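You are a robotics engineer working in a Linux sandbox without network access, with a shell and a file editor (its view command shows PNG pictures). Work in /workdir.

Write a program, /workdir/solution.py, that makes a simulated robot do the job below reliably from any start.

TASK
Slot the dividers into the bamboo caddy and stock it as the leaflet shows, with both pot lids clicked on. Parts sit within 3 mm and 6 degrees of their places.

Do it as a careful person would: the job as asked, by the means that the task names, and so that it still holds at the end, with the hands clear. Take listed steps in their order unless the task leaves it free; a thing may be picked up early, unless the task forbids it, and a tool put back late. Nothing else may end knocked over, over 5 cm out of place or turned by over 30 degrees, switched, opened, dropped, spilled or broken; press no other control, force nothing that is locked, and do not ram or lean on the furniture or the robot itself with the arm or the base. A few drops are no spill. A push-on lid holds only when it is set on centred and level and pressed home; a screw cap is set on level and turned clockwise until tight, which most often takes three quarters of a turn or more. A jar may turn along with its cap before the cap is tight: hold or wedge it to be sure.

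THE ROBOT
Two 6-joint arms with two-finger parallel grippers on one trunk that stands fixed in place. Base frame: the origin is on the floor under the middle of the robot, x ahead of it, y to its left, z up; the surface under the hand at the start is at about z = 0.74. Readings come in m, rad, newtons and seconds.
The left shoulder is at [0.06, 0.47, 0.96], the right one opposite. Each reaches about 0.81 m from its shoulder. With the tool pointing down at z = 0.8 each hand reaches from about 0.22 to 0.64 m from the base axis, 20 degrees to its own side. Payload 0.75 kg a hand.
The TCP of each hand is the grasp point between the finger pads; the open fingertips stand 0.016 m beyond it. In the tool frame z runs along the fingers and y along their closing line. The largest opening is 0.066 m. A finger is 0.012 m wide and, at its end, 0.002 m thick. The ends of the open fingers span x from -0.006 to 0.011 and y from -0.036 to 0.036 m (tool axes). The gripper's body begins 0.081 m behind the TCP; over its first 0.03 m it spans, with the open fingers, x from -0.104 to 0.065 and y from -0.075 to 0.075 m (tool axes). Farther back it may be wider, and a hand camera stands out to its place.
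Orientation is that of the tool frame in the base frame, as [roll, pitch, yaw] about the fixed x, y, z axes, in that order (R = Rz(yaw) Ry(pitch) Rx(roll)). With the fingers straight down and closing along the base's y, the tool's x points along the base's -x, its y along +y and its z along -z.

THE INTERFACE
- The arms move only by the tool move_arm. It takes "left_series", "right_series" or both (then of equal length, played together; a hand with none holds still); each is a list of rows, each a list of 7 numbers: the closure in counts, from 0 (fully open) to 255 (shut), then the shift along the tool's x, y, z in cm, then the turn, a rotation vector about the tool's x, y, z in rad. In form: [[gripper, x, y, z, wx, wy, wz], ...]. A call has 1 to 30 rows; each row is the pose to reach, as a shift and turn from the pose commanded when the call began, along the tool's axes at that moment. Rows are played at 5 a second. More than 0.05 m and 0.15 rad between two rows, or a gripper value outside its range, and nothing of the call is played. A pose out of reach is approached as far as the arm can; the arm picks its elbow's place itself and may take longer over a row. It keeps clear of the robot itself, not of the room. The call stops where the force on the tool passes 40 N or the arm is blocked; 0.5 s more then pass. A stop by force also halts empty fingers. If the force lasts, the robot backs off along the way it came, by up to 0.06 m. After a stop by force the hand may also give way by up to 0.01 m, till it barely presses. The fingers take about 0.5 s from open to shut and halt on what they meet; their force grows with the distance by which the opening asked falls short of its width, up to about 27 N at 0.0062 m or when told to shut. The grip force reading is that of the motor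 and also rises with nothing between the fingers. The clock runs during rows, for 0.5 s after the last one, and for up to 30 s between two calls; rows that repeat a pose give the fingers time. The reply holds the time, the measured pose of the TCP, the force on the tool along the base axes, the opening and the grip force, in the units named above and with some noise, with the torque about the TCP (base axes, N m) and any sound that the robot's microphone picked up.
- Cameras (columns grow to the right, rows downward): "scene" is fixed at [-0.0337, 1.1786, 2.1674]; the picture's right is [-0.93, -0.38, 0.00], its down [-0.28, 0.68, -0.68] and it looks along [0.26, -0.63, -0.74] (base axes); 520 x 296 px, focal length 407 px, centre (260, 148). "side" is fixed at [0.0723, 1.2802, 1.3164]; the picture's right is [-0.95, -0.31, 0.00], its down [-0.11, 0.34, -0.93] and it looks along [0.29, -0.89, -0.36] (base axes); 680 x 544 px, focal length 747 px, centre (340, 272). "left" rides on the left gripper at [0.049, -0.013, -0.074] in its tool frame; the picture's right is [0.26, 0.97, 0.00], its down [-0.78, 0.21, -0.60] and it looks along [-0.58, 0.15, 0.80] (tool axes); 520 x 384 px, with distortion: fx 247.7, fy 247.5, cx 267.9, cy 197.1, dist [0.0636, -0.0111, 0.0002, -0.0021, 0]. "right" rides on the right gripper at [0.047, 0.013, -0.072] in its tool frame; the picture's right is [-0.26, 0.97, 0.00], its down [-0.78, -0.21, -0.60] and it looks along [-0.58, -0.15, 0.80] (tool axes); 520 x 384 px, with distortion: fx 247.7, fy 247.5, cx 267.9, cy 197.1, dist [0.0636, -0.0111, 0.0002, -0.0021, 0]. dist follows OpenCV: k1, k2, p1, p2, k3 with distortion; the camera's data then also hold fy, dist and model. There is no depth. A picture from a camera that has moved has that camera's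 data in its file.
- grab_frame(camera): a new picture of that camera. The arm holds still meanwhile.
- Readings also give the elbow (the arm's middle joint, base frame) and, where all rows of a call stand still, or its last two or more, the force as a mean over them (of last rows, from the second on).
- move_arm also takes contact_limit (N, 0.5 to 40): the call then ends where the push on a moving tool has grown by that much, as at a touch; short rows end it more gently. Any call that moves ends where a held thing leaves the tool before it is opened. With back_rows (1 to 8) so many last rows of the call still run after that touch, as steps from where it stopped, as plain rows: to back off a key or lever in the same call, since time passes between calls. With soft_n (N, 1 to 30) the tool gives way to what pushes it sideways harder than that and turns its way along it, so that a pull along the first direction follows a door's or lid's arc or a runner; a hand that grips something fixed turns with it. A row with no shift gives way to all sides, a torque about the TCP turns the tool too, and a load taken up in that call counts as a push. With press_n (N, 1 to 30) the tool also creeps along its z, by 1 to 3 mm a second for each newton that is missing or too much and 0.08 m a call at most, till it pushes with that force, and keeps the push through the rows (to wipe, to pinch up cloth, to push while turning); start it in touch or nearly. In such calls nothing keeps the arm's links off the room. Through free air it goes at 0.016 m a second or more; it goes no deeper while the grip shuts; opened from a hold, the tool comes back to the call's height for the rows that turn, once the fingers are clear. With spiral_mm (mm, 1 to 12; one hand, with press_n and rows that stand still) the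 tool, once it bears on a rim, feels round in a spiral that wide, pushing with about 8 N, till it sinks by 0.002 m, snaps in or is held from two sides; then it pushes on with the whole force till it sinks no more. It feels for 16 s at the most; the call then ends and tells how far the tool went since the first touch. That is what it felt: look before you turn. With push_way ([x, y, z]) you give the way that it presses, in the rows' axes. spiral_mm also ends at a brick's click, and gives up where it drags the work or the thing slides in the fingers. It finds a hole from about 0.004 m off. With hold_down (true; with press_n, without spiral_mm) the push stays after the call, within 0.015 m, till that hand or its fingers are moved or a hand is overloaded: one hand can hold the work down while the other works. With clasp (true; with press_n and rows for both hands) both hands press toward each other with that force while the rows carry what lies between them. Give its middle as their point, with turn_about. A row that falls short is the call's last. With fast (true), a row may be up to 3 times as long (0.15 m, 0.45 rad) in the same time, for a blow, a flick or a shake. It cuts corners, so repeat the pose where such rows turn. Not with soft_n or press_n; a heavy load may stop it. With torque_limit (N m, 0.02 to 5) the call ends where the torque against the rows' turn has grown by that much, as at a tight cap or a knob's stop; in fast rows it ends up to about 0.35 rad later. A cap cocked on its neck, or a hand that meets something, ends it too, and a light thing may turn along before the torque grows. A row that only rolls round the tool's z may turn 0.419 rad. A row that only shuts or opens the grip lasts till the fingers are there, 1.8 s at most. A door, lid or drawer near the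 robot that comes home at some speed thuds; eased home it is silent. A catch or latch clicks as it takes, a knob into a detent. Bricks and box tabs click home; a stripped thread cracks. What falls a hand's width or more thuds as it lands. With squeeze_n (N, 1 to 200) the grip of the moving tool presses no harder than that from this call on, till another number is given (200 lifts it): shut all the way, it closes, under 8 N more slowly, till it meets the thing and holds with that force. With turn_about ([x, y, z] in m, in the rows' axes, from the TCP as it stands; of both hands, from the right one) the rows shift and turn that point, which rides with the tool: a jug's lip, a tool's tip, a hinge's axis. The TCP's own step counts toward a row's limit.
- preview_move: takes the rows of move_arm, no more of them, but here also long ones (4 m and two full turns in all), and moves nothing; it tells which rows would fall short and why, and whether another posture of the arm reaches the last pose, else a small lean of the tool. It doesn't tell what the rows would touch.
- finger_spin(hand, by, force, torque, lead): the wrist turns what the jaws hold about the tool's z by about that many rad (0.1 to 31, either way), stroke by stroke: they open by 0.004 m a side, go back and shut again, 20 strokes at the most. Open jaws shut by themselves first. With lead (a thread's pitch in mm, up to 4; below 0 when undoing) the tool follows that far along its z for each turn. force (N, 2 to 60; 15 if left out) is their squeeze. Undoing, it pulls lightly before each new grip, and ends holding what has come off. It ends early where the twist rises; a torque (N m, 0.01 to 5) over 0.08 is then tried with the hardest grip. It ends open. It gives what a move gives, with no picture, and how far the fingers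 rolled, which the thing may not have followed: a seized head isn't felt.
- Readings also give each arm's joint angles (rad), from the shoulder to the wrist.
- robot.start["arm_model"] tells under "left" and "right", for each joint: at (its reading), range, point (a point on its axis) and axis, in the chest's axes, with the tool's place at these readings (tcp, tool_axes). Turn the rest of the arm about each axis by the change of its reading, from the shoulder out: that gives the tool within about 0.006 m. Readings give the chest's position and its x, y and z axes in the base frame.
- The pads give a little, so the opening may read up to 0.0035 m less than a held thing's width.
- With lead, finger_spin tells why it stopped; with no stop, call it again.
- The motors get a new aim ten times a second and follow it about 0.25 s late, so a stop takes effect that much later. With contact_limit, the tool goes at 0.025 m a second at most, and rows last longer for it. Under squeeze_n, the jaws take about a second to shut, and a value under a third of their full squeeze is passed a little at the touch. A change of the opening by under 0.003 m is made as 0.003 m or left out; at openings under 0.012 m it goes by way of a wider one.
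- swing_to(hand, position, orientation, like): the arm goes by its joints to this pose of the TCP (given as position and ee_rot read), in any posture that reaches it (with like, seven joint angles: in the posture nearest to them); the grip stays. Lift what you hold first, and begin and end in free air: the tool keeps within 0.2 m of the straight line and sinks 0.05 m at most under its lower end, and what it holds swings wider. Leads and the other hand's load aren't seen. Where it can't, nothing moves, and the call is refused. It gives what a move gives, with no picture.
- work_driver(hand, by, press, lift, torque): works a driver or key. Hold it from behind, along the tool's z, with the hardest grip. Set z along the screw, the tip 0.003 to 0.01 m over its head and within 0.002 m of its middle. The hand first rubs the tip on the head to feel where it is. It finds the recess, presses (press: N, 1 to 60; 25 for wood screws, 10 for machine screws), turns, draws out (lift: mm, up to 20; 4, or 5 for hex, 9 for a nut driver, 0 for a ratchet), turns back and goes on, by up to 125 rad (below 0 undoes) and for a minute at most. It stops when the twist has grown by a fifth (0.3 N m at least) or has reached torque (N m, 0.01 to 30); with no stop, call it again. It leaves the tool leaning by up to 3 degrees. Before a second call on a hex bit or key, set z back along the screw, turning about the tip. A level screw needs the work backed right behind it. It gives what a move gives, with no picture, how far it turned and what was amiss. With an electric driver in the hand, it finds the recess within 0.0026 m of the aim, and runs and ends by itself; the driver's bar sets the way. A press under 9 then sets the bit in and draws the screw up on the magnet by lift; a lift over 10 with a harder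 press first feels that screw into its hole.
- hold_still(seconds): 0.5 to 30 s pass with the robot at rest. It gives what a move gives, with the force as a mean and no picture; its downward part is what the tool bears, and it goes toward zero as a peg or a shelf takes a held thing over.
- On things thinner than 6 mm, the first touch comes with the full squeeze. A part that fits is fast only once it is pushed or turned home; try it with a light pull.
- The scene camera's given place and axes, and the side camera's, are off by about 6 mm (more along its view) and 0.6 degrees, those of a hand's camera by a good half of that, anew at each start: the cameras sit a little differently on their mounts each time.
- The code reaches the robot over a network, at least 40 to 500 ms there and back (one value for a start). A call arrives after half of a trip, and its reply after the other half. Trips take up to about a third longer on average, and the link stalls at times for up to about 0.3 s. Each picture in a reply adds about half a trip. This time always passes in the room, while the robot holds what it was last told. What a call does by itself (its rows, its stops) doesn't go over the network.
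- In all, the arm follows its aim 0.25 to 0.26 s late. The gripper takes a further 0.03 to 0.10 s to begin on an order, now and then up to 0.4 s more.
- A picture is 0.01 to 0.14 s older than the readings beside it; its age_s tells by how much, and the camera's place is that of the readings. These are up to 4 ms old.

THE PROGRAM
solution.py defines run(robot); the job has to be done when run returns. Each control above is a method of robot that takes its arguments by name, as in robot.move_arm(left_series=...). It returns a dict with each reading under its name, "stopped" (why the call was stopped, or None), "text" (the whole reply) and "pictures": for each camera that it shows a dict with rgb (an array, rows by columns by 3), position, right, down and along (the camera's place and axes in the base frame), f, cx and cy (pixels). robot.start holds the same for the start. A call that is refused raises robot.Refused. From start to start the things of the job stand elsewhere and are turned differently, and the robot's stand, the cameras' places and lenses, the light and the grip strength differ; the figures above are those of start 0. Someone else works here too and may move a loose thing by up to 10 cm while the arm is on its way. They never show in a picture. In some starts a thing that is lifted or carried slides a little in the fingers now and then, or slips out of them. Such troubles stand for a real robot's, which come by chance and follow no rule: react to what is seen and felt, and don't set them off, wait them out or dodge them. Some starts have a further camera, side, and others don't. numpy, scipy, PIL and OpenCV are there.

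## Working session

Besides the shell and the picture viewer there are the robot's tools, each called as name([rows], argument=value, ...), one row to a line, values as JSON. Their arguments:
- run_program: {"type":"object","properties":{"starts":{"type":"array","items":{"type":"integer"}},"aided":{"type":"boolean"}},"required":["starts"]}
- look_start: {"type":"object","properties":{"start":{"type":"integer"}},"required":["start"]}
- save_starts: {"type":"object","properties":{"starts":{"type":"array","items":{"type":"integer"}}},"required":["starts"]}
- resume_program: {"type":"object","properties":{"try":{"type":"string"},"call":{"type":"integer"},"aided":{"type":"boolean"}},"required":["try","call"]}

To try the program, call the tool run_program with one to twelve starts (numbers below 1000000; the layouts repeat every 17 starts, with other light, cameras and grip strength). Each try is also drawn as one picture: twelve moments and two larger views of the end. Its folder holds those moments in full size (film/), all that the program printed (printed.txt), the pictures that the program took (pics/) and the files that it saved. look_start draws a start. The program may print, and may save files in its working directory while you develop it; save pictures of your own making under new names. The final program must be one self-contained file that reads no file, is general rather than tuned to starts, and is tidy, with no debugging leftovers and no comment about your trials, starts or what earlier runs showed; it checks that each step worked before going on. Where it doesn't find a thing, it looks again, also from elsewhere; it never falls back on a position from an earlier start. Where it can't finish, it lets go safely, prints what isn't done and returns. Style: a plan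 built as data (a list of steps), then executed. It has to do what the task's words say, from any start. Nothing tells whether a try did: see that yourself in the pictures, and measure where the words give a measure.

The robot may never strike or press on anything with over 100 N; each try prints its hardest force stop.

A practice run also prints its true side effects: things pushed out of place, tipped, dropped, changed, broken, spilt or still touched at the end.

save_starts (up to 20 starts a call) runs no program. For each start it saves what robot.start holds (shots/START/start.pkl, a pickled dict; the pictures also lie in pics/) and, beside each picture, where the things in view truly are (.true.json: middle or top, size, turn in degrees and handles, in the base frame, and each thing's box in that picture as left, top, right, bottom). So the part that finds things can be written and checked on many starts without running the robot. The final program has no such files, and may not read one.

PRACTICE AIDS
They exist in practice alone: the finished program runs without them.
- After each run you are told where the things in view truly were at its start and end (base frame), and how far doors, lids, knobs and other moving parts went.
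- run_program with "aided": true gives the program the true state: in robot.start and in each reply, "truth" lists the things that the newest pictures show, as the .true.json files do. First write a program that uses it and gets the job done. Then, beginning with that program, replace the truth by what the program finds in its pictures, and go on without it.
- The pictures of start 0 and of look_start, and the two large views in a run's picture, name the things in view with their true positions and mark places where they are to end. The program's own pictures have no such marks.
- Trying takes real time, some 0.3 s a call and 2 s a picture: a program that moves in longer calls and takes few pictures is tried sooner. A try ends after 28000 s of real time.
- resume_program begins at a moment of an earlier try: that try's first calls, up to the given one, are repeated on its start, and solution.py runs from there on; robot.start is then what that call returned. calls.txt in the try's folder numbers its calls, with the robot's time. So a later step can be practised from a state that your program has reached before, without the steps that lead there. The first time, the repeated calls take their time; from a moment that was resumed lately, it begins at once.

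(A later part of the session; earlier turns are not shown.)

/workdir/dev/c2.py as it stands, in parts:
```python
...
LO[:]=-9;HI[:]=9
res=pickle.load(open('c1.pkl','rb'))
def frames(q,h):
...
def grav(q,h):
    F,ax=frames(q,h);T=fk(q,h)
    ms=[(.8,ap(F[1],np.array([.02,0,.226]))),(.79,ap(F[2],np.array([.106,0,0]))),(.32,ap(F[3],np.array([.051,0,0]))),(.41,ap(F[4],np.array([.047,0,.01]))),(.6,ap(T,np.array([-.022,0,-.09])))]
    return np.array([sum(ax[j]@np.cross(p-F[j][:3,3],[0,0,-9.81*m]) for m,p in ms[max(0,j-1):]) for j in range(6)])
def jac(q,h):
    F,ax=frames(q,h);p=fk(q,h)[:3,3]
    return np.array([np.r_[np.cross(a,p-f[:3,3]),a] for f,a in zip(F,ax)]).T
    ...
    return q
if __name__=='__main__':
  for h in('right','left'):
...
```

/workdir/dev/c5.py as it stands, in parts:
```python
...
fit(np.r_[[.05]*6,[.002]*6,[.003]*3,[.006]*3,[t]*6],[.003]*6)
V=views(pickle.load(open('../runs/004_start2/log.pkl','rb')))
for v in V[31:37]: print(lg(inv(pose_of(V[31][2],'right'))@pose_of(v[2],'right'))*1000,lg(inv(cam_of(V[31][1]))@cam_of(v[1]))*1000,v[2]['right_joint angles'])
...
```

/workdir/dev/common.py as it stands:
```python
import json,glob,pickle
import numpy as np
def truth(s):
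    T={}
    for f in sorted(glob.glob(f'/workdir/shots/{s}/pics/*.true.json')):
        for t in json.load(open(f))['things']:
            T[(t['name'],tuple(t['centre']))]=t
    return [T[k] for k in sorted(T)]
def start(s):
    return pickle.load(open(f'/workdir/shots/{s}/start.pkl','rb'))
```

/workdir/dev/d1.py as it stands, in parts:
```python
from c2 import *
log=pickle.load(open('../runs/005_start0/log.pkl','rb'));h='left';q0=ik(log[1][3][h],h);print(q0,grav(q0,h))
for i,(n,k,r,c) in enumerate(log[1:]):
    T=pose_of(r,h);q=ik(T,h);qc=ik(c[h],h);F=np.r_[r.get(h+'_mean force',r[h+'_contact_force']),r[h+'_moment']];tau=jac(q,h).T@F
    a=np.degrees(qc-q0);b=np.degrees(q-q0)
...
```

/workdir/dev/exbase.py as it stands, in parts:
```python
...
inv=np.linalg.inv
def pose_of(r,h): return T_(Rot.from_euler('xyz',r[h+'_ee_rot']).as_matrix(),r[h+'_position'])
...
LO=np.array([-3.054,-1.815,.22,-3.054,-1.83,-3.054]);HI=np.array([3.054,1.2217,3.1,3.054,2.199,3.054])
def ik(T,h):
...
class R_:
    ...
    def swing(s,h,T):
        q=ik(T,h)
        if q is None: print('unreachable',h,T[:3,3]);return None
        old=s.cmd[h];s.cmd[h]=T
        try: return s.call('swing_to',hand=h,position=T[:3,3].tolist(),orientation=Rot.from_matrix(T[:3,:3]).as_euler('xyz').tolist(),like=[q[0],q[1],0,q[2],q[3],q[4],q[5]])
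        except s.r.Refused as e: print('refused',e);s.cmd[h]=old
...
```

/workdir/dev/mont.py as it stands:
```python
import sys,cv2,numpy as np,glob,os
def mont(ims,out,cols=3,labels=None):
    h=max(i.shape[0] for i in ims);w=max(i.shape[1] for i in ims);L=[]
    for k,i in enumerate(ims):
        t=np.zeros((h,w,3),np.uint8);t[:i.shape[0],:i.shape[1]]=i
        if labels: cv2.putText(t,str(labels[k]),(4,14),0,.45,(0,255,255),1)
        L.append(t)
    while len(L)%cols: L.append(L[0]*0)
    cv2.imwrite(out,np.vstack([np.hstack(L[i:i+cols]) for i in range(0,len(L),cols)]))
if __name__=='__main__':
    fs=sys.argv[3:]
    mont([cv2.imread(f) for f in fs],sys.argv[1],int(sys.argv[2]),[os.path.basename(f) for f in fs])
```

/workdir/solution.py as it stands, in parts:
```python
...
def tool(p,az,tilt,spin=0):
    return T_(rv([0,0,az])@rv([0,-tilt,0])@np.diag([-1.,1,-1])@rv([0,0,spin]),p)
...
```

View /workdir/pics/a.png

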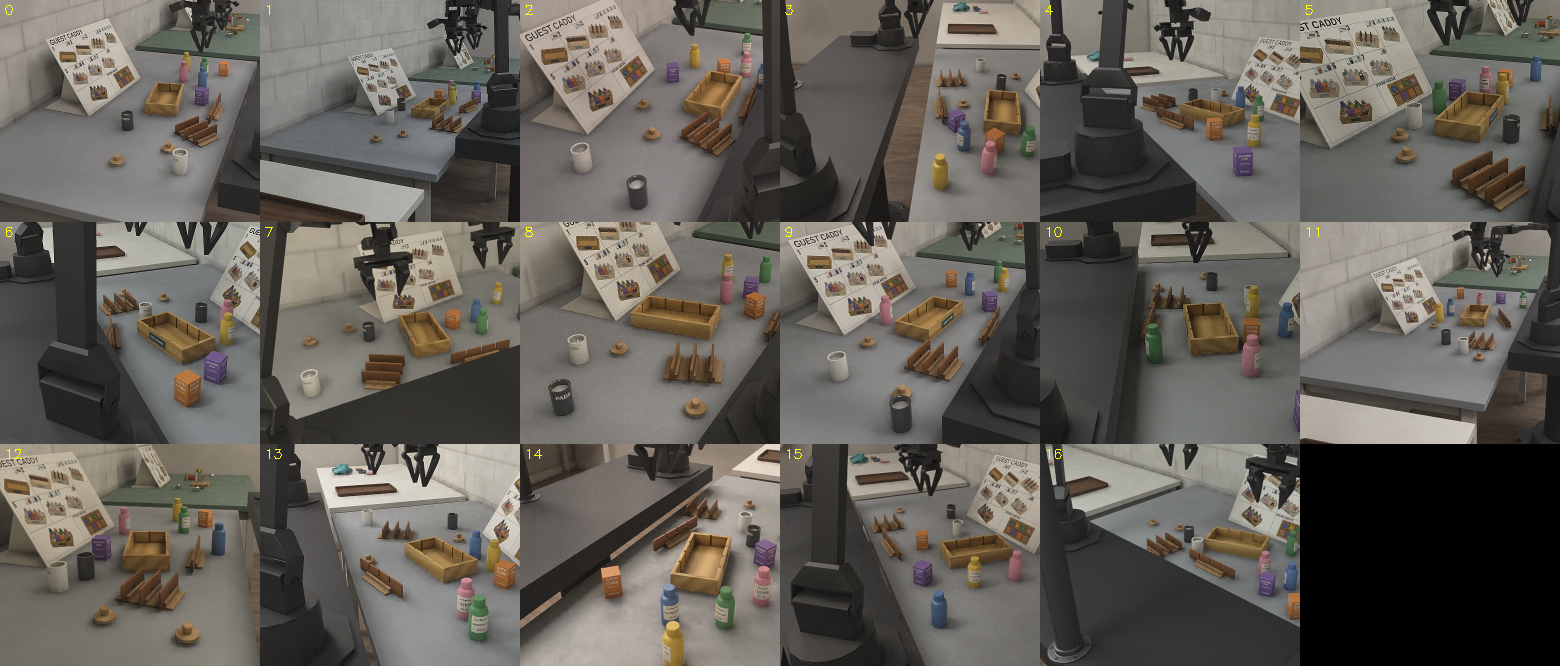

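```bash
cd /workdir/dev; cat > k1.py <<'E'
import sys
from vis0 import *
exec(open('c2.py').read().split("res=pickle")[1].split('\n',1)[1].split("if __name__")[0])
LO[:]=-9;HI[:]=9
for f in ('004_start2','005_start0','006_start0','006_start1'):
    L=pickle.load(open(f'../runs/{f}/log.pkl','rb'))
    for h in('left','right'):
        E=[];Tq=[];G=[]
        for n,k,r,c in L[2:]:
            if 'time' not in r or not any(x[0]=='swing_to' and x[1]['hand']==h for x in L[:[id(y[2]) for y in L].index(id(r))+1]): continue
            q=ik(pose_of(r,h),h);qc=ik(c[h],h)
            if q is None or qc is None: continue
            E.append((q-qc+np.pi)%(2*np.pi)-np.pi);Tq.append(jac(q,h).T@np.r_[r[h+'_contact_force'],r[h+'_moment']]);G.append(grav(q,h))
        if len(E)<20: continue
        E,Tq,G=map(np.array,(E,Tq,G));print(f,h,len(E))
        for j in range(6):
            A=np.c_[Tq[:,j],G[:,j],np.ones(len(E))];w=np.ones(len(E))
            for i in range(10):
                x=np.linalg.lstsq(A*w[:,None],E[:,j]*w,rcond=None)[0];r=E[:,j]-A@x;w=1/np.sqrt(1+(r/.002)**2)
            print('  j',j,'K %.1f'%(1/x[0]),'grav deg/Nm %.3f'%np.degrees(x[1]),'const %.2f'%np.degrees(x[2]),'res %.2f'%np.degrees(np.median(np.abs(r))),'tau 5/95',np.percentile(Tq[:,j],[5,95]).round(2),'lag',np.degrees(np.percentile(E[:,j],[5,95])).round(2))
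E
python k1.py
```

```text
004_start2 left 147
  j 0 K 700.5 grav deg/Nm 0.000 const 0.14 res 0.05 tau 5/95 [-0.5  1. ] lag [-0.2   0.21]
  j 1 K -223.7 grav deg/Nm 0.040 const 0.84 res 0.06 tau 5/95 [-1.44  3.27] lag [0.29 2.59]
  j 2 K 652.5 grav deg/Nm 0.209 const -0.68 res 0.05 tau 5/95 [-4.53  5.89] lag [-0.23  0.92]
  j 3 K 871.8 grav deg/Nm 0.838 const -0.04 res 0.01 tau 5/95 [-0.25  0.4 ] lag [-0.35  0.27]
  j 4 K 1877.1 grav deg/Nm 1.228 const -0.42 res 0.03 tau 5/95 [-3.02  4.83] lag [-0.38  0.46]
  j 5 K 11.6 grav deg/Nm 67.134 const 0.22 res 0.11 tau 5/95 [-0.04  0.05] lag [-0.36  0.42]
004_start2 right 147
  j 0 K 3397.6 grav deg/Nm 0.000 const -0.01 res 0.01 tau 5/95 [-0.83  0.66] lag [-0.18  0.16]
  j 1 K -2632.0 grav deg/Nm -0.066 const 1.13 res 0.03 tau 5/95 [-2.11  2.86] lag [0.25 2.65]
  j 2 K 594.3 grav deg/Nm 0.172 const -0.50 res 0.03 tau 5/95 [-4.93  5.47] lag [-0.22  1.02]
  j 3 K 282.4 grav deg/Nm 0.842 const 0.11 res 0.04 tau 5/95 [-0.29  0.39] lag [-0.3   0.33]
  j 4 K -3278.0 grav deg/Nm 0.056 const -0.19 res 0.02 tau 5/95 [-3.58  4.08] lag [-0.44  0.38]
  j 5 K 78.3 grav deg/Nm 32.544 const -0.12 res 0.04 tau 5/95 [-0.06  0.06] lag [-0.29  0.31]
005_start0 left 134
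  j 0 K 2917.4 grav deg/Nm 0.000 const -0.02 res 0.04 tau 5/95 [-0.72  0.81] lag [-0.12  0.08]
  j 1 K 62685.4 grav deg/Nm -1.298 const 13.29 res 0.05 tau 5/95 [-2.47  2.73] lag [0.22 2.33]
  j 2 K 1815.3 grav deg/Nm -2.810 const 13.07 res 0.15 tau 5/95 [-2.91  4.49] lag [-0.24  0.85]
  j 3 K 339.6 grav deg/Nm -12.319 const -3.00 res 0.09 tau 5/95 [-0.32  0.27] lag [-0.32  0.13]
  j 4 K 906.2 grav deg/Nm 3.059 const -0.51 res 0.13 tau 5/95 [-1.74  2.76] lag [-0.26  0.54]
  j 5 K 314.8 grav deg/Nm -68.204 const 0.06 res 0.10 tau 5/95 [-0.06  0.06] lag [-0.28  0.24]
006_start0 left 94
  j 0 K -18172.9 grav deg/Nm 0.000 const -0.13 res 0.06 tau 5/95 [-0.86  0.55] lag [-0.27  0.01]
  j 1 K 1677.0 grav deg/Nm 11.601 const -128.32 res 0.08 tau 5/95 [-3.    1.58] lag [0.21 1.26]
  j 2 K 2350.5 grav deg/Nm -18.513 const 87.79 res 0.28 tau 5/95 [-3.6   4.36] lag [-0.79  0.8 ]
  j 3 K 350.1 grav deg/Nm -48.493 const -12.08 res 0.04 tau 5/95 [-0.3   0.16] lag [-0.5  -0.05]
  j 4 K 2987.7 grav deg/Nm -29.716 const 7.37 res 0.18 tau 5/95 [-1.91  3.45] lag [-0.17  0.96]
  j 5 K 15.1 grav deg/Nm -8.179 const 0.12 res 0.12 tau 5/95 [-0.1   0.01] lag [-0.41  0.22]
006_start1 left 94
  j 0 K 5383.6 grav deg/Nm 0.000 const -0.14 res 0.06 tau 5/95 [-0.98  0.32] lag [-0.26 -0.02]
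  j 1 K 1806.1 grav deg/Nm 12.357 const -136.72 res 0.09 tau 5/95 [-3.23  0.53] lag [0.18 1.17]
  j 2 K 891.0 grav deg/Nm -15.175 const 72.17 res 0.15 tau 5/95 [-3.59  3.02] lag [-0.58  0.38]
  j 3 K 1212.7 grav deg/Nm -49.259 const -12.27 res 0.04 tau 5/95 [-0.32  0.14] lag [-0.51 -0.12]
  j 4 K -2056.9 grav deg/Nm -14.140 const 3.60 res 0.14 tau 5/95 [-1.96  2.22] lag [-0.02  0.69]
  j 5 K 14.6 grav deg/Nm 19.883 const 0.21 res 0.14 tau 5/95 [-0.11  0.02] lag [-0.43  0.35]
```

```bash
cd /workdir/dev; cat > k2.py <<'E'
exec(open('k1.py').read().split("for f in")[0])
for f in ('004_start2','006_start0','006_start1'):
    L=pickle.load(open(f'../runs/{f}/log.pkl','rb'))
    for h in('left','right'):
      for mode in('full','pos'):
        A=[];B=[];M=[];AM=[];seen=False
        for n,k,r,c in L[1:]:
            if n=='swing_to' and k['hand']==h: seen=True
            if 'time' not in r or not seen or n=='swing_to': continue
            q=ik(pose_of(r,h),h);qc=ik(c[h],h)
            if q is None or qc is None: continue
            e=(q-qc+np.pi)%(2*np.pi)-np.pi;J=jac(q,h);W=inv(J.T)[:3] if mode=='full' else np.linalg.pinv(J[:3].T)
            A.append(np.c_[W*e,(W*grav(q,h))[:,1:]]);B.append(r.get(h+'_mean force',r[h+'_contact_force']));M.append(r[h+'_moment']);W=inv(J.T)[3:];AM.append(np.c_[W*e,(W*grav(q,h))[:,1:]])
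        if len(A)<20: continue
        A=np.concatenate(A);B=np.concatenate(B);w=np.ones(len(B))
        for i in range(20):
            x=np.linalg.lstsq(A*w[:,None],B*w,rcond=None)[0];r=B-A@x;w=1/np.sqrt(1+(r/.3)**2)
        print(f,h,mode,'K',x[:6].round(1),'g',x[6:].round(2),'res',np.median(np.abs(r)).round(2),np.median(np.abs(B)).round(2),'mom res',np.median(np.abs(np.concatenate(AM)@x-np.concatenate(M))).round(2))
E
python k2.py
```

```text
004_start2 left full K [ 58.9 169.   73.1 187.2 -22.    9.5] g [ -0.43  -0.2    2.56  -0.1  -22.47] res 0.27 4.28 mom res 0.58
004_start2 left pos K [182.9 150.7 464.7 229.5  52.5  -0. ] g [-0.3  -0.92 -2.04  2.85 -0.  ] res 0.4 4.28 mom res 1.21
004_start2 right full K [ 491.2  130.5   80.1  350.9  -49.9 -165.3] g [-0.37 -0.24 -5.39 -3.22 71.46] res 0.37 3.34 mom res 0.72
004_start2 right pos K [305.8 136.5 559.4 134.2 207.4   0. ] g [-0.3  -0.82  5.68  3.61  0.  ] res 0.4 3.34 mom res 1.28
006_start0 left full K [-179.   137.   -51.4  256.    73.6  118.1] g [  0.53   1.63  18.07  36.83 133.8 ] res 0.75 4.39 mom res 4.2
006_start0 left pos K [ -57.6  -13.9    9.8 -129.5  -24.7   -0. ] g [  1.87 -10.37  26.46 208.14  -0.  ] res 0.65 4.39 mom res 126.29
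006_start1 left full K [-49.8 121.5 -48.7 234.2  70.7  23.5] g [  0.04   0.37   4.1   12.47 -85.89] res 0.49 4.23 mom res 2.2
006_start1 left pos K [ -91.5    9.8   54.3 -106.4   17.2    0. ] g [  1.71  -9.8   26.84 192.31   0.  ] res 0.62 4.23 mom res 118.81
```

```bash
mkdir -p /workdir/src; cd /workdir; df -h . | tail -1; cat > src/a_geometry.py <<'E'
"""Fit the dividers into the guest caddy, stock it and click the pot lids on.

The hand cameras find the things by colour and measure them by their edges. One
Kalman filter holds the things' poses together with the errors of each arm's
joints and camera mount. The job itself is the list PLAN, which run() executes.
"""
import functools
import itertools
from dataclasses import dataclass

import cv2
import numpy as np
from scipy.linalg import block_diag
from scipy.ndimage import gaussian_filter1d
from scipy.spatial import ConvexHull
from scipy.spatial.transform import Rotation

MM = 0.001
DEG = np.pi / 180
X, Y, Z = 0, 1, 2
TABLE_Z = 0.74


# ---------------------------------------------------------------- geometry

def frame(position=(0, 0, 0), turn=(0, 0, 0)):
    """Homogeneous poses from positions and rotation vectors (both may be stacks)."""
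    position, turn = np.broadcast_arrays(np.asarray(position, float), np.asarray(turn, float))
    stack = position.shape[:-1]
    pose = np.zeros(stack + (4, 4))
    pose[..., :3, :3] = Rotation.from_rotvec(turn.reshape(-1, 3).copy()).as_matrix().reshape(stack + (3, 3))
    pose[..., :3, 3] = position
    pose[..., 3, 3] = 1
    return pose


def about(axis, angle):
    return frame(turn=np.multiply.outer(angle, np.eye(3)[axis]))


def along(axis, length):
    return frame(np.multiply.outer(length, np.eye(3)[axis]))


def on_table(x, y, yaw=0.0):
    return frame((x, y, TABLE_Z), (0, 0, yaw))


def inverse(pose):
    return np.linalg.inv(pose)


def nudge(step):
    """The pose for a six-vector of shift and turn."""
    return frame(step[..., :3], step[..., 3:])


def step_of(pose):
    """The six-vector of shift and turn for a pose."""
    turn = Rotation.from_matrix(pose[..., :3, :3].reshape(-1, 3, 3)).as_rotvec()
    return np.concatenate([pose[..., :3, 3], turn.reshape(pose.shape[:-2] + (3,))], -1)


def place(pose, points):
    return points @ np.swapaxes(pose[..., :3, :3], -1, -2) + pose[..., None, :3, 3]


def yaw_of(pose):
    return np.arctan2(pose[..., Y, X], pose[..., X, X])


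def lean_of(pose):
    return np.arccos(np.clip(pose[..., Z, Z], -1, 1))


def wrap(angle, period=2 * np.pi):
    return (angle + period / 2) % period - period / 2


def length(vectors):
    return np.linalg.norm(vectors, axis=-1)


def unit(vectors):
    return vectors / (length(vectors)[..., None] + 1e-12)


def combinations(*values):
    """Every combination of the values, as one flat array for each of them."""
    return [grid.ravel() for grid in np.meshgrid(*values, indexing="ij")]


# -------------------------------------------------------------- kinematics

SIDES = {"left": 1, "right": -1}
SHOULDER = np.array([0.06, 0.47, 0.96])
UPPER_ARM = np.array([0.05955, 0, 0.3])
FOREARM = 0.3
HAND = 0.1997
FLANGE = about(Y, np.pi / 2)
JOINT_LOW = np.array([-100, -80, 30, -150, 8, -170]) * DEG
JOINT_HIGH = np.array([100, 69, 165, 150, 122, 170]) * DEG


def shoulder_of(side):
    return SHOULDER * [1, SIDES[side], 1]


def forward(side, joints):
    """Tool poses for joint angles (waist, shoulder, elbow, roll, pitch, roll)."""
    mirror = -SIDES[side]
    q = np.moveaxis(joints, -1, 0)
    return (frame(shoulder_of(side)) @ about(Z, mirror * q[0]) @ about(Y, q[1]) @ frame(UPPER_ARM)
            @ about(Y, q[2] - np.pi / 2) @ along(X, FOREARM) @ about(X, mirror * q[3])
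            @ about(Y, q[4]) @ about(X, mirror * q[5]) @ along(X, HAND) @ FLANGE)


def backward(side, tool):
    """Joint angles for tool poses; beyond the arm's reach the elbow is straight."""
    mirror = -SIDES[side]
    x, y, z = np.moveaxis(tool[..., :3, 3] - HAND * tool[..., :3, Z] - shoulder_of(side), -1, 0)
    upper, crank = length(UPPER_ARM), np.arctan2(UPPER_ARM[X], UPPER_ARM[Z])
    bend = np.arccos(np.clip((x * x + y * y + z * z - upper ** 2 - FOREARM ** 2) / (2 * upper * FOREARM), -1, 1))
    waist = np.arctan2(y, x)
    shoulder = (np.arctan2(np.hypot(x, y), z) - crank
                - np.arctan2(FOREARM * np.sin(bend), upper + FOREARM * np.cos(bend)))
    elbow = bend + crank
    wrist = about(Y, np.pi / 2 - shoulder - elbow) @ about(Z, -waist) @ tool @ FLANGE.T
    return np.stack([mirror * waist, shoulder, elbow,
                     mirror * np.arctan2(wrist[..., Y, X], -wrist[..., Z, X]),
                     np.arccos(np.clip(wrist[..., X, X], -1, 1)),
                     mirror * np.arctan2(wrist[..., X, Y], wrist[..., X, Z])], -1)


def tool_turn(heading, tilt, spin=0.0):
    """A tool that points down, but leans by tilt toward the heading, and is spun about its fingers."""
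    return about(Z, heading) @ about(Y, np.pi - tilt) @ about(Z, spin)

E
cat > dev/collect.py <<'E'
import pickle,time
def pose_of(r,h):
    T=frame(r[h+'_position']);T[:3,:3]=Rotation.from_euler('xyz',r[h+'_ee_rot']).as_matrix();return T
def cam_of(p):
    T=frame(p['position']);T[:3,:3]=Rotation.from_matrix(np.array([p['right'],p['down'],p['along']]).T).as_matrix();return T
FR=np.array([.12,1.0,.3,.25,.3,.3])*DEG
class A:
    def __init__(s,robot,h,log):
        s.r=robot;s.h=h;s.log=log;s.X=inverse(pose_of(robot.start,h))@cam_of(robot.start['pictures'][h])
        T=pose_of(robot.start,h);T[2,3]+=.03;q=backward(h,T)
        r=robot.swing_to(hand=h,position=T[:3,3].tolist(),orientation=Rotation.from_matrix(T[:3,:3]).as_euler('xyz').tolist(),like=[q[0],q[1],0,*q[2:]])
        s.aim=q;s.q=backward(h,pose_of(r,h));s.c=np.array([0,1.4,.1,0,0,0])*DEG;s.way=np.zeros(6)
    def go(s,goal):
        d=goal-s.q;s.way=np.where(np.abs(d)>.002,np.sign(d),s.way);g=goal+s.way*FR-s.c
        n=1
        while True:
            Q=np.linspace(s.aim,g,n+1);T=forward(s.h,Q);st=step_of(inverse(T[:-1])@T[1:])
            if length(st[:,:3]).max()<.045 and length(st[:,3:]).max()<.14: break
            n+=1
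        T=np.concatenate([T,T[-1:],T[-1:]])
        for i in range(0,len(T)-1,30):
            rows=step_of(inverse(T[i])@T[i+1:i+31])*[100,100,100,1,1,1]
            if length(rows[:,3:]).max()>3.0: print('big turn')
            r=s.r.move_arm(**{s.h+'_series':[[0,*map(float,x)] for x in rows]})
            if r['stopped']: print(r['stopped'])
        s.aim=g;s.q=backward(s.h,pose_of(r,s.h));s.log.append(('move',s.h,goal,g,s.q,s.way,r['time']))
        if np.abs(s.q-goal).max()>3*DEG: print('off',s.h,np.degrees(s.q-goal).round(1),np.degrees(goal).round(),r['text'][:200])
    def go2(s,goal):
        if np.abs(goal-s.q).max()>2.2: s.go((goal+s.q)/2)
        s.go(goal)
    def look(s,tag,p,dist,az,pitch,zmin):
        hd,ti,sp=combinations(np.arange(12)*30*DEG,np.array([0,15,30,45])*DEG,np.arange(24)*15*DEG)
        T=tool_turn(hd,ti,sp);C=T@s.X;ray=C[:,:3,:3]@unit(np.array([0,-.35,1]));T[:,:3,3]=p-dist*ray-C[:,:3,3]
        q=backward(s.h,T);want=np.array([np.sin(pitch)*np.cos(az),np.sin(pitch)*np.sin(az),-np.cos(pitch)])
        low=place(T,np.array([[0,.036,.016],[0,-.036,.016],[.065,0,-.07],[-.104,0,-.09]]))
        ok=np.all((q>JOINT_LOW)&(q<JOINT_HIGH),1)&(low[...,2].min(1)>zmin)&((low[...,0]-.6*(low[...,2]-.74)).max(1)<max(.55,p[0]))&(T[:,0,3]>.17)&(length(T[:,:2,3]-shoulder_of(s.h)[:2])>.17)
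        cost=length(ray-want)+.3*ti+.05*np.abs(q-s.q).max(1)+1e3*~ok;k=cost.argmin()
        if not ok[k]: print('no view',s.h,tag,p);return
        s.go2(q[k]);r=s.r.grab_frame(camera=s.h);s.log.append(('pic',s.h,tag,r['pictures'][s.h],s.q,r.get('truth')))
        return r
    def park(s): s.go2(backward(s.h,frame((.25,.5*SIDES[s.h],1.05))@tool_turn(0,0)))
def run(robot):
    log=[('start',robot.start)];arms={h:A(robot,h,log) for h in SIDES};known={}
    def note(r):
        t=r.get('truth') if r else None
        for x in (t['things'] if isinstance(t,dict) else t or []): known[x['name'],tuple(np.round(x['centre'],2))]=x
    note(robot.start)
    try:
        for a in arms.values(): a.park()
        for h,a in arms.items():
            sg=SIDES[h]
            for turn,ys in((1,(.5,.28,.05)),(-1,(.05,.28,.5))):
                for y in ys:
                    for x in(.3,.56):
                        d=np.array([x,y*sg])-shoulder_of(h)[:2]
                        note(a.look('survey',np.array([x,y*sg,.76]),.36,np.arctan2(d[1],d[0])*.6+turn*55*DEG,25*DEG,.93))
            a.park()
        c=[v for k,v in known.items() if 'caddy' in k[0]][0]['centre']
        for h,a in arms.items():
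            d=np.array(c[:2])-shoulder_of(h)[:2]
            for t in(-120,-45,45,120): a.look('caddy',np.array(c),.22,np.arctan2(d[1],d[0])+t*DEG,30*DEG,.875)
            done=[]
            for k,v in sorted(known.items(),key=lambda k:k[0][1][1]*SIDES[h]):
                p=np.array(v['centre']);d=p[:2]-shoulder_of(h)[:2]
                if 'caddy' in k[0] or 'rest' in k[0] or p[1]*SIDES[h]<=0: continue
                i=len(done);done.append(k)
                for t in((-80,80) if 'pot' in k[0] and 'lid' not in k[0] or 'mini' in k[0] else (50*(-1)**i,)):
                    a.look(k[0],p,.18,np.arctan2(d[1],d[0])+t*DEG,(45 if abs(t)==80 else 15)*DEG,.865)
            a.park()
    finally:
        pickle.dump((log,list(known.values())),open('log.pkl','wb'))
E
cat src/a_geometry.py dev/collect.py > solution.py; cd dev; python -c "
import sys;sys.path.insert(0,'..')
from solution import *
from common import start
for s in range(17):
    d=start(s);o=[]
    for h in SIDES:
        q=np.array(d[h+'_joint angles'])[[0,1,3,4,5,6]];T=pose_of(d,h);o+=[length(forward(h,q)[:3,3]-T[:3,3])*1e3,np.abs(backward(h,T)-q).max()*1e3,*(step_of(inverse(T)@cam_of(d['pictures'][h]))[:3]*1e3)]
    print(s,np.round(o,1),d['pictures']['left']['f'],d['pictures']['left']['rgb'].shape,np.round(d['left_position'],2),np.round(d['right_position'],2))
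print(d['left_position'],d['left_ee_rot'],d['pictures']['left']['position'],d['pictures']['left']['right'])
"
```

```text
/dev/vda        252G  1.6G   80G   2% /
0 [  0.7   1.7  48.6 -12.6 -74.2   0.6   0.9  48.2  12.4 -71.4] 247.7 (384, 520, 3) [0.32 0.15 1.01] [ 0.32 -0.15  1.02]
1 [  0.3   1.4  48.7 -12.4 -74.2   0.6   2.   48.8  12.5 -72.9] 247.7 (384, 520, 3) [0.31 0.17 1.05] [ 0.29 -0.05  1.05]
2 [  0.7   1.5  48.9 -12.6 -74.1   0.3   1.9  49.2  12.4 -73. ] 247.7 (384, 520, 3) [0.33 0.13 1.04] [ 0.32 -0.16  1.06]
3 [  0.5   1.7  48.4 -12.7 -74.1   0.4   1.9  49.1  12.3 -72.9] 247.7 (384, 520, 3) [0.27 0.12 1.08] [ 0.26 -0.13  1.08]
4 [  0.3   1.   48.9 -12.8 -74.1   0.5   2.2  49.2  12.5 -73.2] 247.7 (384, 520, 3) [0.33 0.71 1.02] [ 0.33 -0.14  0.99]
5 [  0.9   1.7  49.  -13.1 -74.1   0.3   0.6  49.2  12.6 -73.1] 247.7 (384, 520, 3) [0.41 0.21 0.99] [ 0.33 -0.12  0.99]
6 [  0.6   2.6  48.7 -12.5 -74.1   0.1   0.4  49.1  12.4 -72.9] 247.7 (384, 520, 3) [0.34 0.12 1.04] [ 0.36 -0.22  1.06]
7 [  0.8   2.6  48.5 -12.5 -74.6   0.7   1.7  49.4  12.3 -72.9] 247.7 (384, 520, 3) [0.39 0.14 0.96] [ 0.42 -0.23  0.99]
8 [  0.5   1.7  48.9 -12.8 -74.    0.7   1.1  49.3  12.4 -73. ] 247.7 (384, 520, 3) [0.33 0.34 1.09] [ 0.35 -0.05  0.96]
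9 [  0.4   1.1  48.5 -12.7 -74.2   0.6   2.6  48.3  12.4 -71.9] 247.7 (384, 520, 3) [0.44 0.35 1.05] [ 0.35 -0.04  0.96]
10 [  0.3   2.5  48.7 -12.3 -74.2   0.4   1.1  49.4  12.6 -73.1] 247.7 (384, 520, 3) [0.36 0.21 1.01] [ 0.34 -0.09  0.99]
11 [  0.5   2.4  48.9 -12.7 -74.2   0.7   2.6  49.3  12.6 -73. ] 247.7 (384, 520, 3) [0.35 0.29 1.06] [ 0.35 -0.03  0.96]
12 [  0.3   2.1  48.6 -12.7 -74.2   0.3   2.1  49.   12.3 -72.8] 247.7 (384, 520, 3) [0.28 0.09 1.07] [ 0.32 -0.16  1.08]
13 [  0.6   1.6  48.9 -12.6 -74.    0.3   1.   49.5  12.7 -72.8] 247.7 (384, 520, 3) [0.33 0.14 1.01] [ 0.37 -0.19  1.02]
14 [  0.2   2.2  48.5 -12.5 -73.9   0.7   1.8  49.3  12.5 -72.7] 247.7 (384, 520, 3) [0.32 0.15 1.03] [ 0.35 -0.07  1.03]
15 [  0.6   1.8  48.6 -12.6 -74.    0.7   2.4  49.   12.6 -72.8] 247.7 (384, 520, 3) [0.38 0.17 0.99] [ 0.33 -0.12  1.01]
16 [  0.1   2.2  48.7 -12.7 -74.1   0.5   1.8  49.3  12.6 -72.9] 247.7 (384, 520, 3) [0.35 0.23 1.08] [ 0.33 -0.12  1.05]
[0.3496, 0.2304, 1.0758] [3.133, -0.009, -3.142] [0.3016 0.2171 1.1502] [-0.2558  0.9667  0.0107]
```

run_program(starts=[0], aided=true)

```text
start 0: the program ran to its end; ended at 183 s after 100 calls; force stops 0; side effects: none; picture: runs/007_start0/film.png
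truly, at the start (base frame, m): bamboo caddy middle [0.489, 0.038, 0.762], turned 99.0 degrees; long divider middle [0.291, 0.063, 0.764], turned -89.0 degrees; short divider middle [0.28, 0.272, 0.764], turned -121.0 degrees; short divider middle [0.314, 0.251, 0.764], turned -121.0 degrees; short divider middle [0.349, 0.231, 0.764], turned -121.0 degrees; mini shampoo middle [0.395, -0.171, 0.785], turned 46.0 degrees; mini conditioner middle [0.519, -0.362, 0.785], turned 123.0 degrees; mini shower gel middle [0.42, -0.313, 0.785], turned -63.0 degrees; mini lotion middle [0.492, -0.219, 0.785], turned 17.0 degrees; swab pot middle [0.308, 0.453, 0.769], turned 145.0 degrees; cotton pad pot middle [0.542, 0.272, 0.769], turned -177.0 degrees; shower cap box middle [0.357, -0.003, 0.77], turned -101.0 degrees; bath cube box middle [0.337, -0.358, 0.77], turned 175.0 degrees; pot lid middle [0.485, 0.474, 0.754], turned -179.0 degrees; pot lid middle [0.369, 0.365, 0.754], turned 98.0 degrees; slotted rest middle [0.291, 0.063, 0.748], turned -89.0 degrees
truly, at the end (base frame, m): bamboo caddy middle [0.489, 0.038, 0.762], turned 99.0 degrees; long divider middle [0.291, 0.063, 0.764], turned -89.0 degrees; short divider middle [0.28, 0.272, 0.764], turned -121.0 degrees; short divider middle [0.314, 0.251, 0.764], turned -121.0 degrees; short divider middle [0.349, 0.231, 0.764], turned -121.0 degrees; mini shampoo middle [0.395, -0.171, 0.785], turned 46.0 degrees; mini conditioner middle [0.519, -0.362, 0.785], turned 123.0 degrees; mini shower gel middle [0.42, -0.313, 0.785], turned -63.0 degrees; mini lotion middle [0.492, -0.219, 0.785], turned 17.0 degrees; swab pot middle [0.308, 0.453, 0.769], turned 145.0 degrees; cotton pad pot middle [0.542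, 0.272, 0.769], turned -177.0 degrees; shower cap box middle [0.357, -0.003, 0.77], turned -101.0 degrees; bath cube box middle [0.337, -0.358, 0.77], turned 175.0 degrees; pot lid middle [0.485, 0.474, 0.754], turned -179.0 degrees; pot lid middle [0.369, 0.365, 0.754], turned 98.0 degrees; slotted rest middle [0.314, 0.251, 0.748], turned -121.0 degrees
no view left leaflet [0.791 0.019 0.873]
no view left long divider [0.291 0.063 0.764]
no view left short divider [0.349 0.231 0.764]
no view left short divider [0.314 0.251 0.764]
no view left short divider [0.28  0.272 0.764]
no view left cotton pad pot [0.542 0.272 0.769]
no view left cotton pad pot [0.542 0.272 0.769]
no view left pot lid [0.369 0.365 0.754]
no view left swab pot [0.308 0.453 0.769]
no view left swab pot [0.308 0.453 0.769]
no view left pot lid [0.485 0.474 0.754]
big turn
no view right shower cap box [ 0.357 -0.003  0.77 ]
no view right bath cube box [ 0.337 -0.358  0.77 ]
```

```bash
cd /workdir; ls -la --time-style=full-iso runs/007_start0 | head; python - <<'E'
import pickle,sys,cv2,numpy as np
sys.path.insert(0,'dev')
from mont import mont
L,K=pickle.load(open('runs/007_start0/log.pkl','rb'))
P=[l for l in L if l[0]=='pic']
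mont([cv2.resize(p[3]['rgb'][...,::-1],None,fx=.5,fy=.5,interpolation=cv2.INTER_AREA) for p in P],'pics/a.png',6,[p[1][0]+' '+p[2] for p in P])
print([k for k in K if 'leaf' in k['name']])
E=np.degrees([l[4]-l[2] for l in L if l[0]=='move']);print(E.mean(0).round(2),E.std(0).round(2))
E
```

```text
total 27452
drwxr-xr-x 4 agent agent     4096 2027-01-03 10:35:54.914684563 +0000 .
drwxr-xr-x 9 agent agent     4096 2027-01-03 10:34:05.526679949 +0000 ..
-rw-r--r-- 1 agent agent     2008 1970-01-01 00:00:00.000000000 +0000 calls.txt
drwxr-xr-x 2 agent agent     4096 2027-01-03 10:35:54.882684562 +0000 film
-rw-r--r-- 1 agent agent  1198564 1970-01-01 00:00:00.000000000 +0000 film.png
-rw-r--r-- 1 agent agent 26870717 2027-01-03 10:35:48.742684303 +0000 log.pkl
drwxr-xr-x 2 agent agent     4096 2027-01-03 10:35:46.915623199 +0000 pics
-rw-r--r-- 1 agent agent      602 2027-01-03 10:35:46.922684226 +0000 printed.txt
-rw-r--r-- 1 agent agent     9036 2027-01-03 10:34:05.534042345 +0000 solution.py
[{'name': 'leaflet', 'centre': [0.791, 0.019, 0.873], 'size': [0.42, 0.193, 0.265], 'yaw': -93.0, 'tilt': 0, 'foot_top_z': [0.74, 1.005]}]
[ 0.02 -0.2   0.18 -0.02 -0.02  0.01] [0.26 0.66 0.62 0.17 0.37 0.32]
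```

View /workdir/pics/a.png

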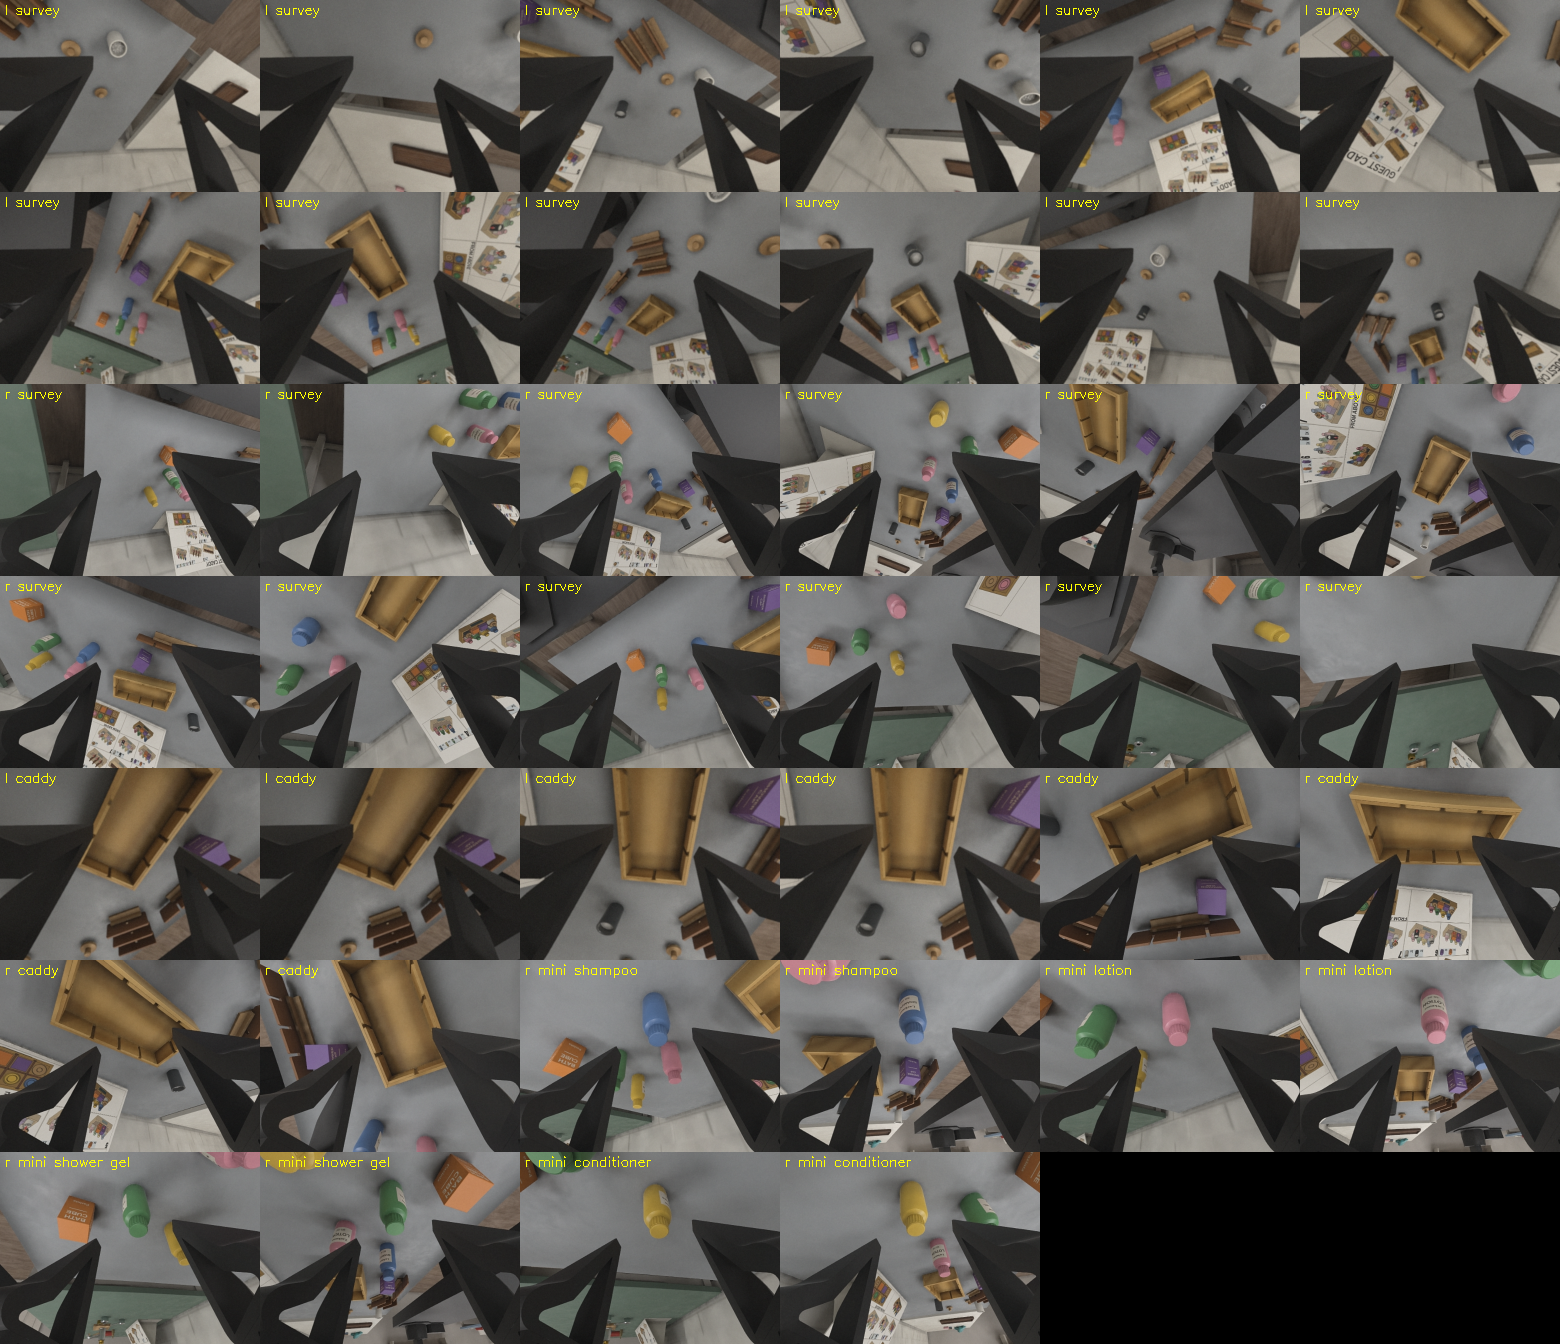

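```bash
cd /workdir; python - <<'E'
s=open('dev/collect.py').read()
s=s.replace("for i in range(0,len(T)-1,30):","for i in range(0,len(T)-1,20):").replace("T[i+1:i+31]","T[i+1:i+21]")
s=s.replace("hd,ti,sp=combinations(np.arange(12)*30*DEG,np.array([0,15,30,45])*DEG,np.arange(24)*15*DEG)","hd,ti,sp,far=combinations(np.arange(12)*30*DEG,np.array([0,15,30,45])*DEG,np.arange(24)*15*DEG,[1,1.15,1.3,1.5])")
s=s.replace("T[:,:3,3]=p-dist*ray","T[:,:3,3]=p-dist*far[:,None]*ray").replace("cost=length(ray-want)+.3*ti","cost=length(ray-want)+.7*far+.3*ti")
s=s.replace("((1,(.5,.28,.05)),(-1,(.05,.28,.5)))","((1,(.42,.12)),(-1,(.12,.42)))").replace("for x in(.3,.56):","for x in(.32,.58):").replace(",.36,np.arctan2(d[1],d[0])*.6+turn*55*DEG,25*DEG",",.38,np.arctan2(d[1],d[0])*.6+turn*50*DEG,25*DEG")
s=s.replace("if 'caddy' in k[0] or 'rest' in k[0] or","if 'caddy' in k[0] or 'leaf' in k[0] or 'rest' in k[0] or")
s=s.replace("        for a in arms.values(): a.park()\n","        for a in arms.values():\n            a.park();r=robot.hold_still(seconds=1.);a.X=inverse(pose_of(r,a.h))@cam_of(robot.grab_frame(camera=a.h)['pictures'][a.h]);log.append(('mount',a.h,a.X))\n")
open('dev/collect.py','w').write(s)
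E
cat src/a_geometry.py dev/collect.py > solution.py
```

```text
(no output)
```

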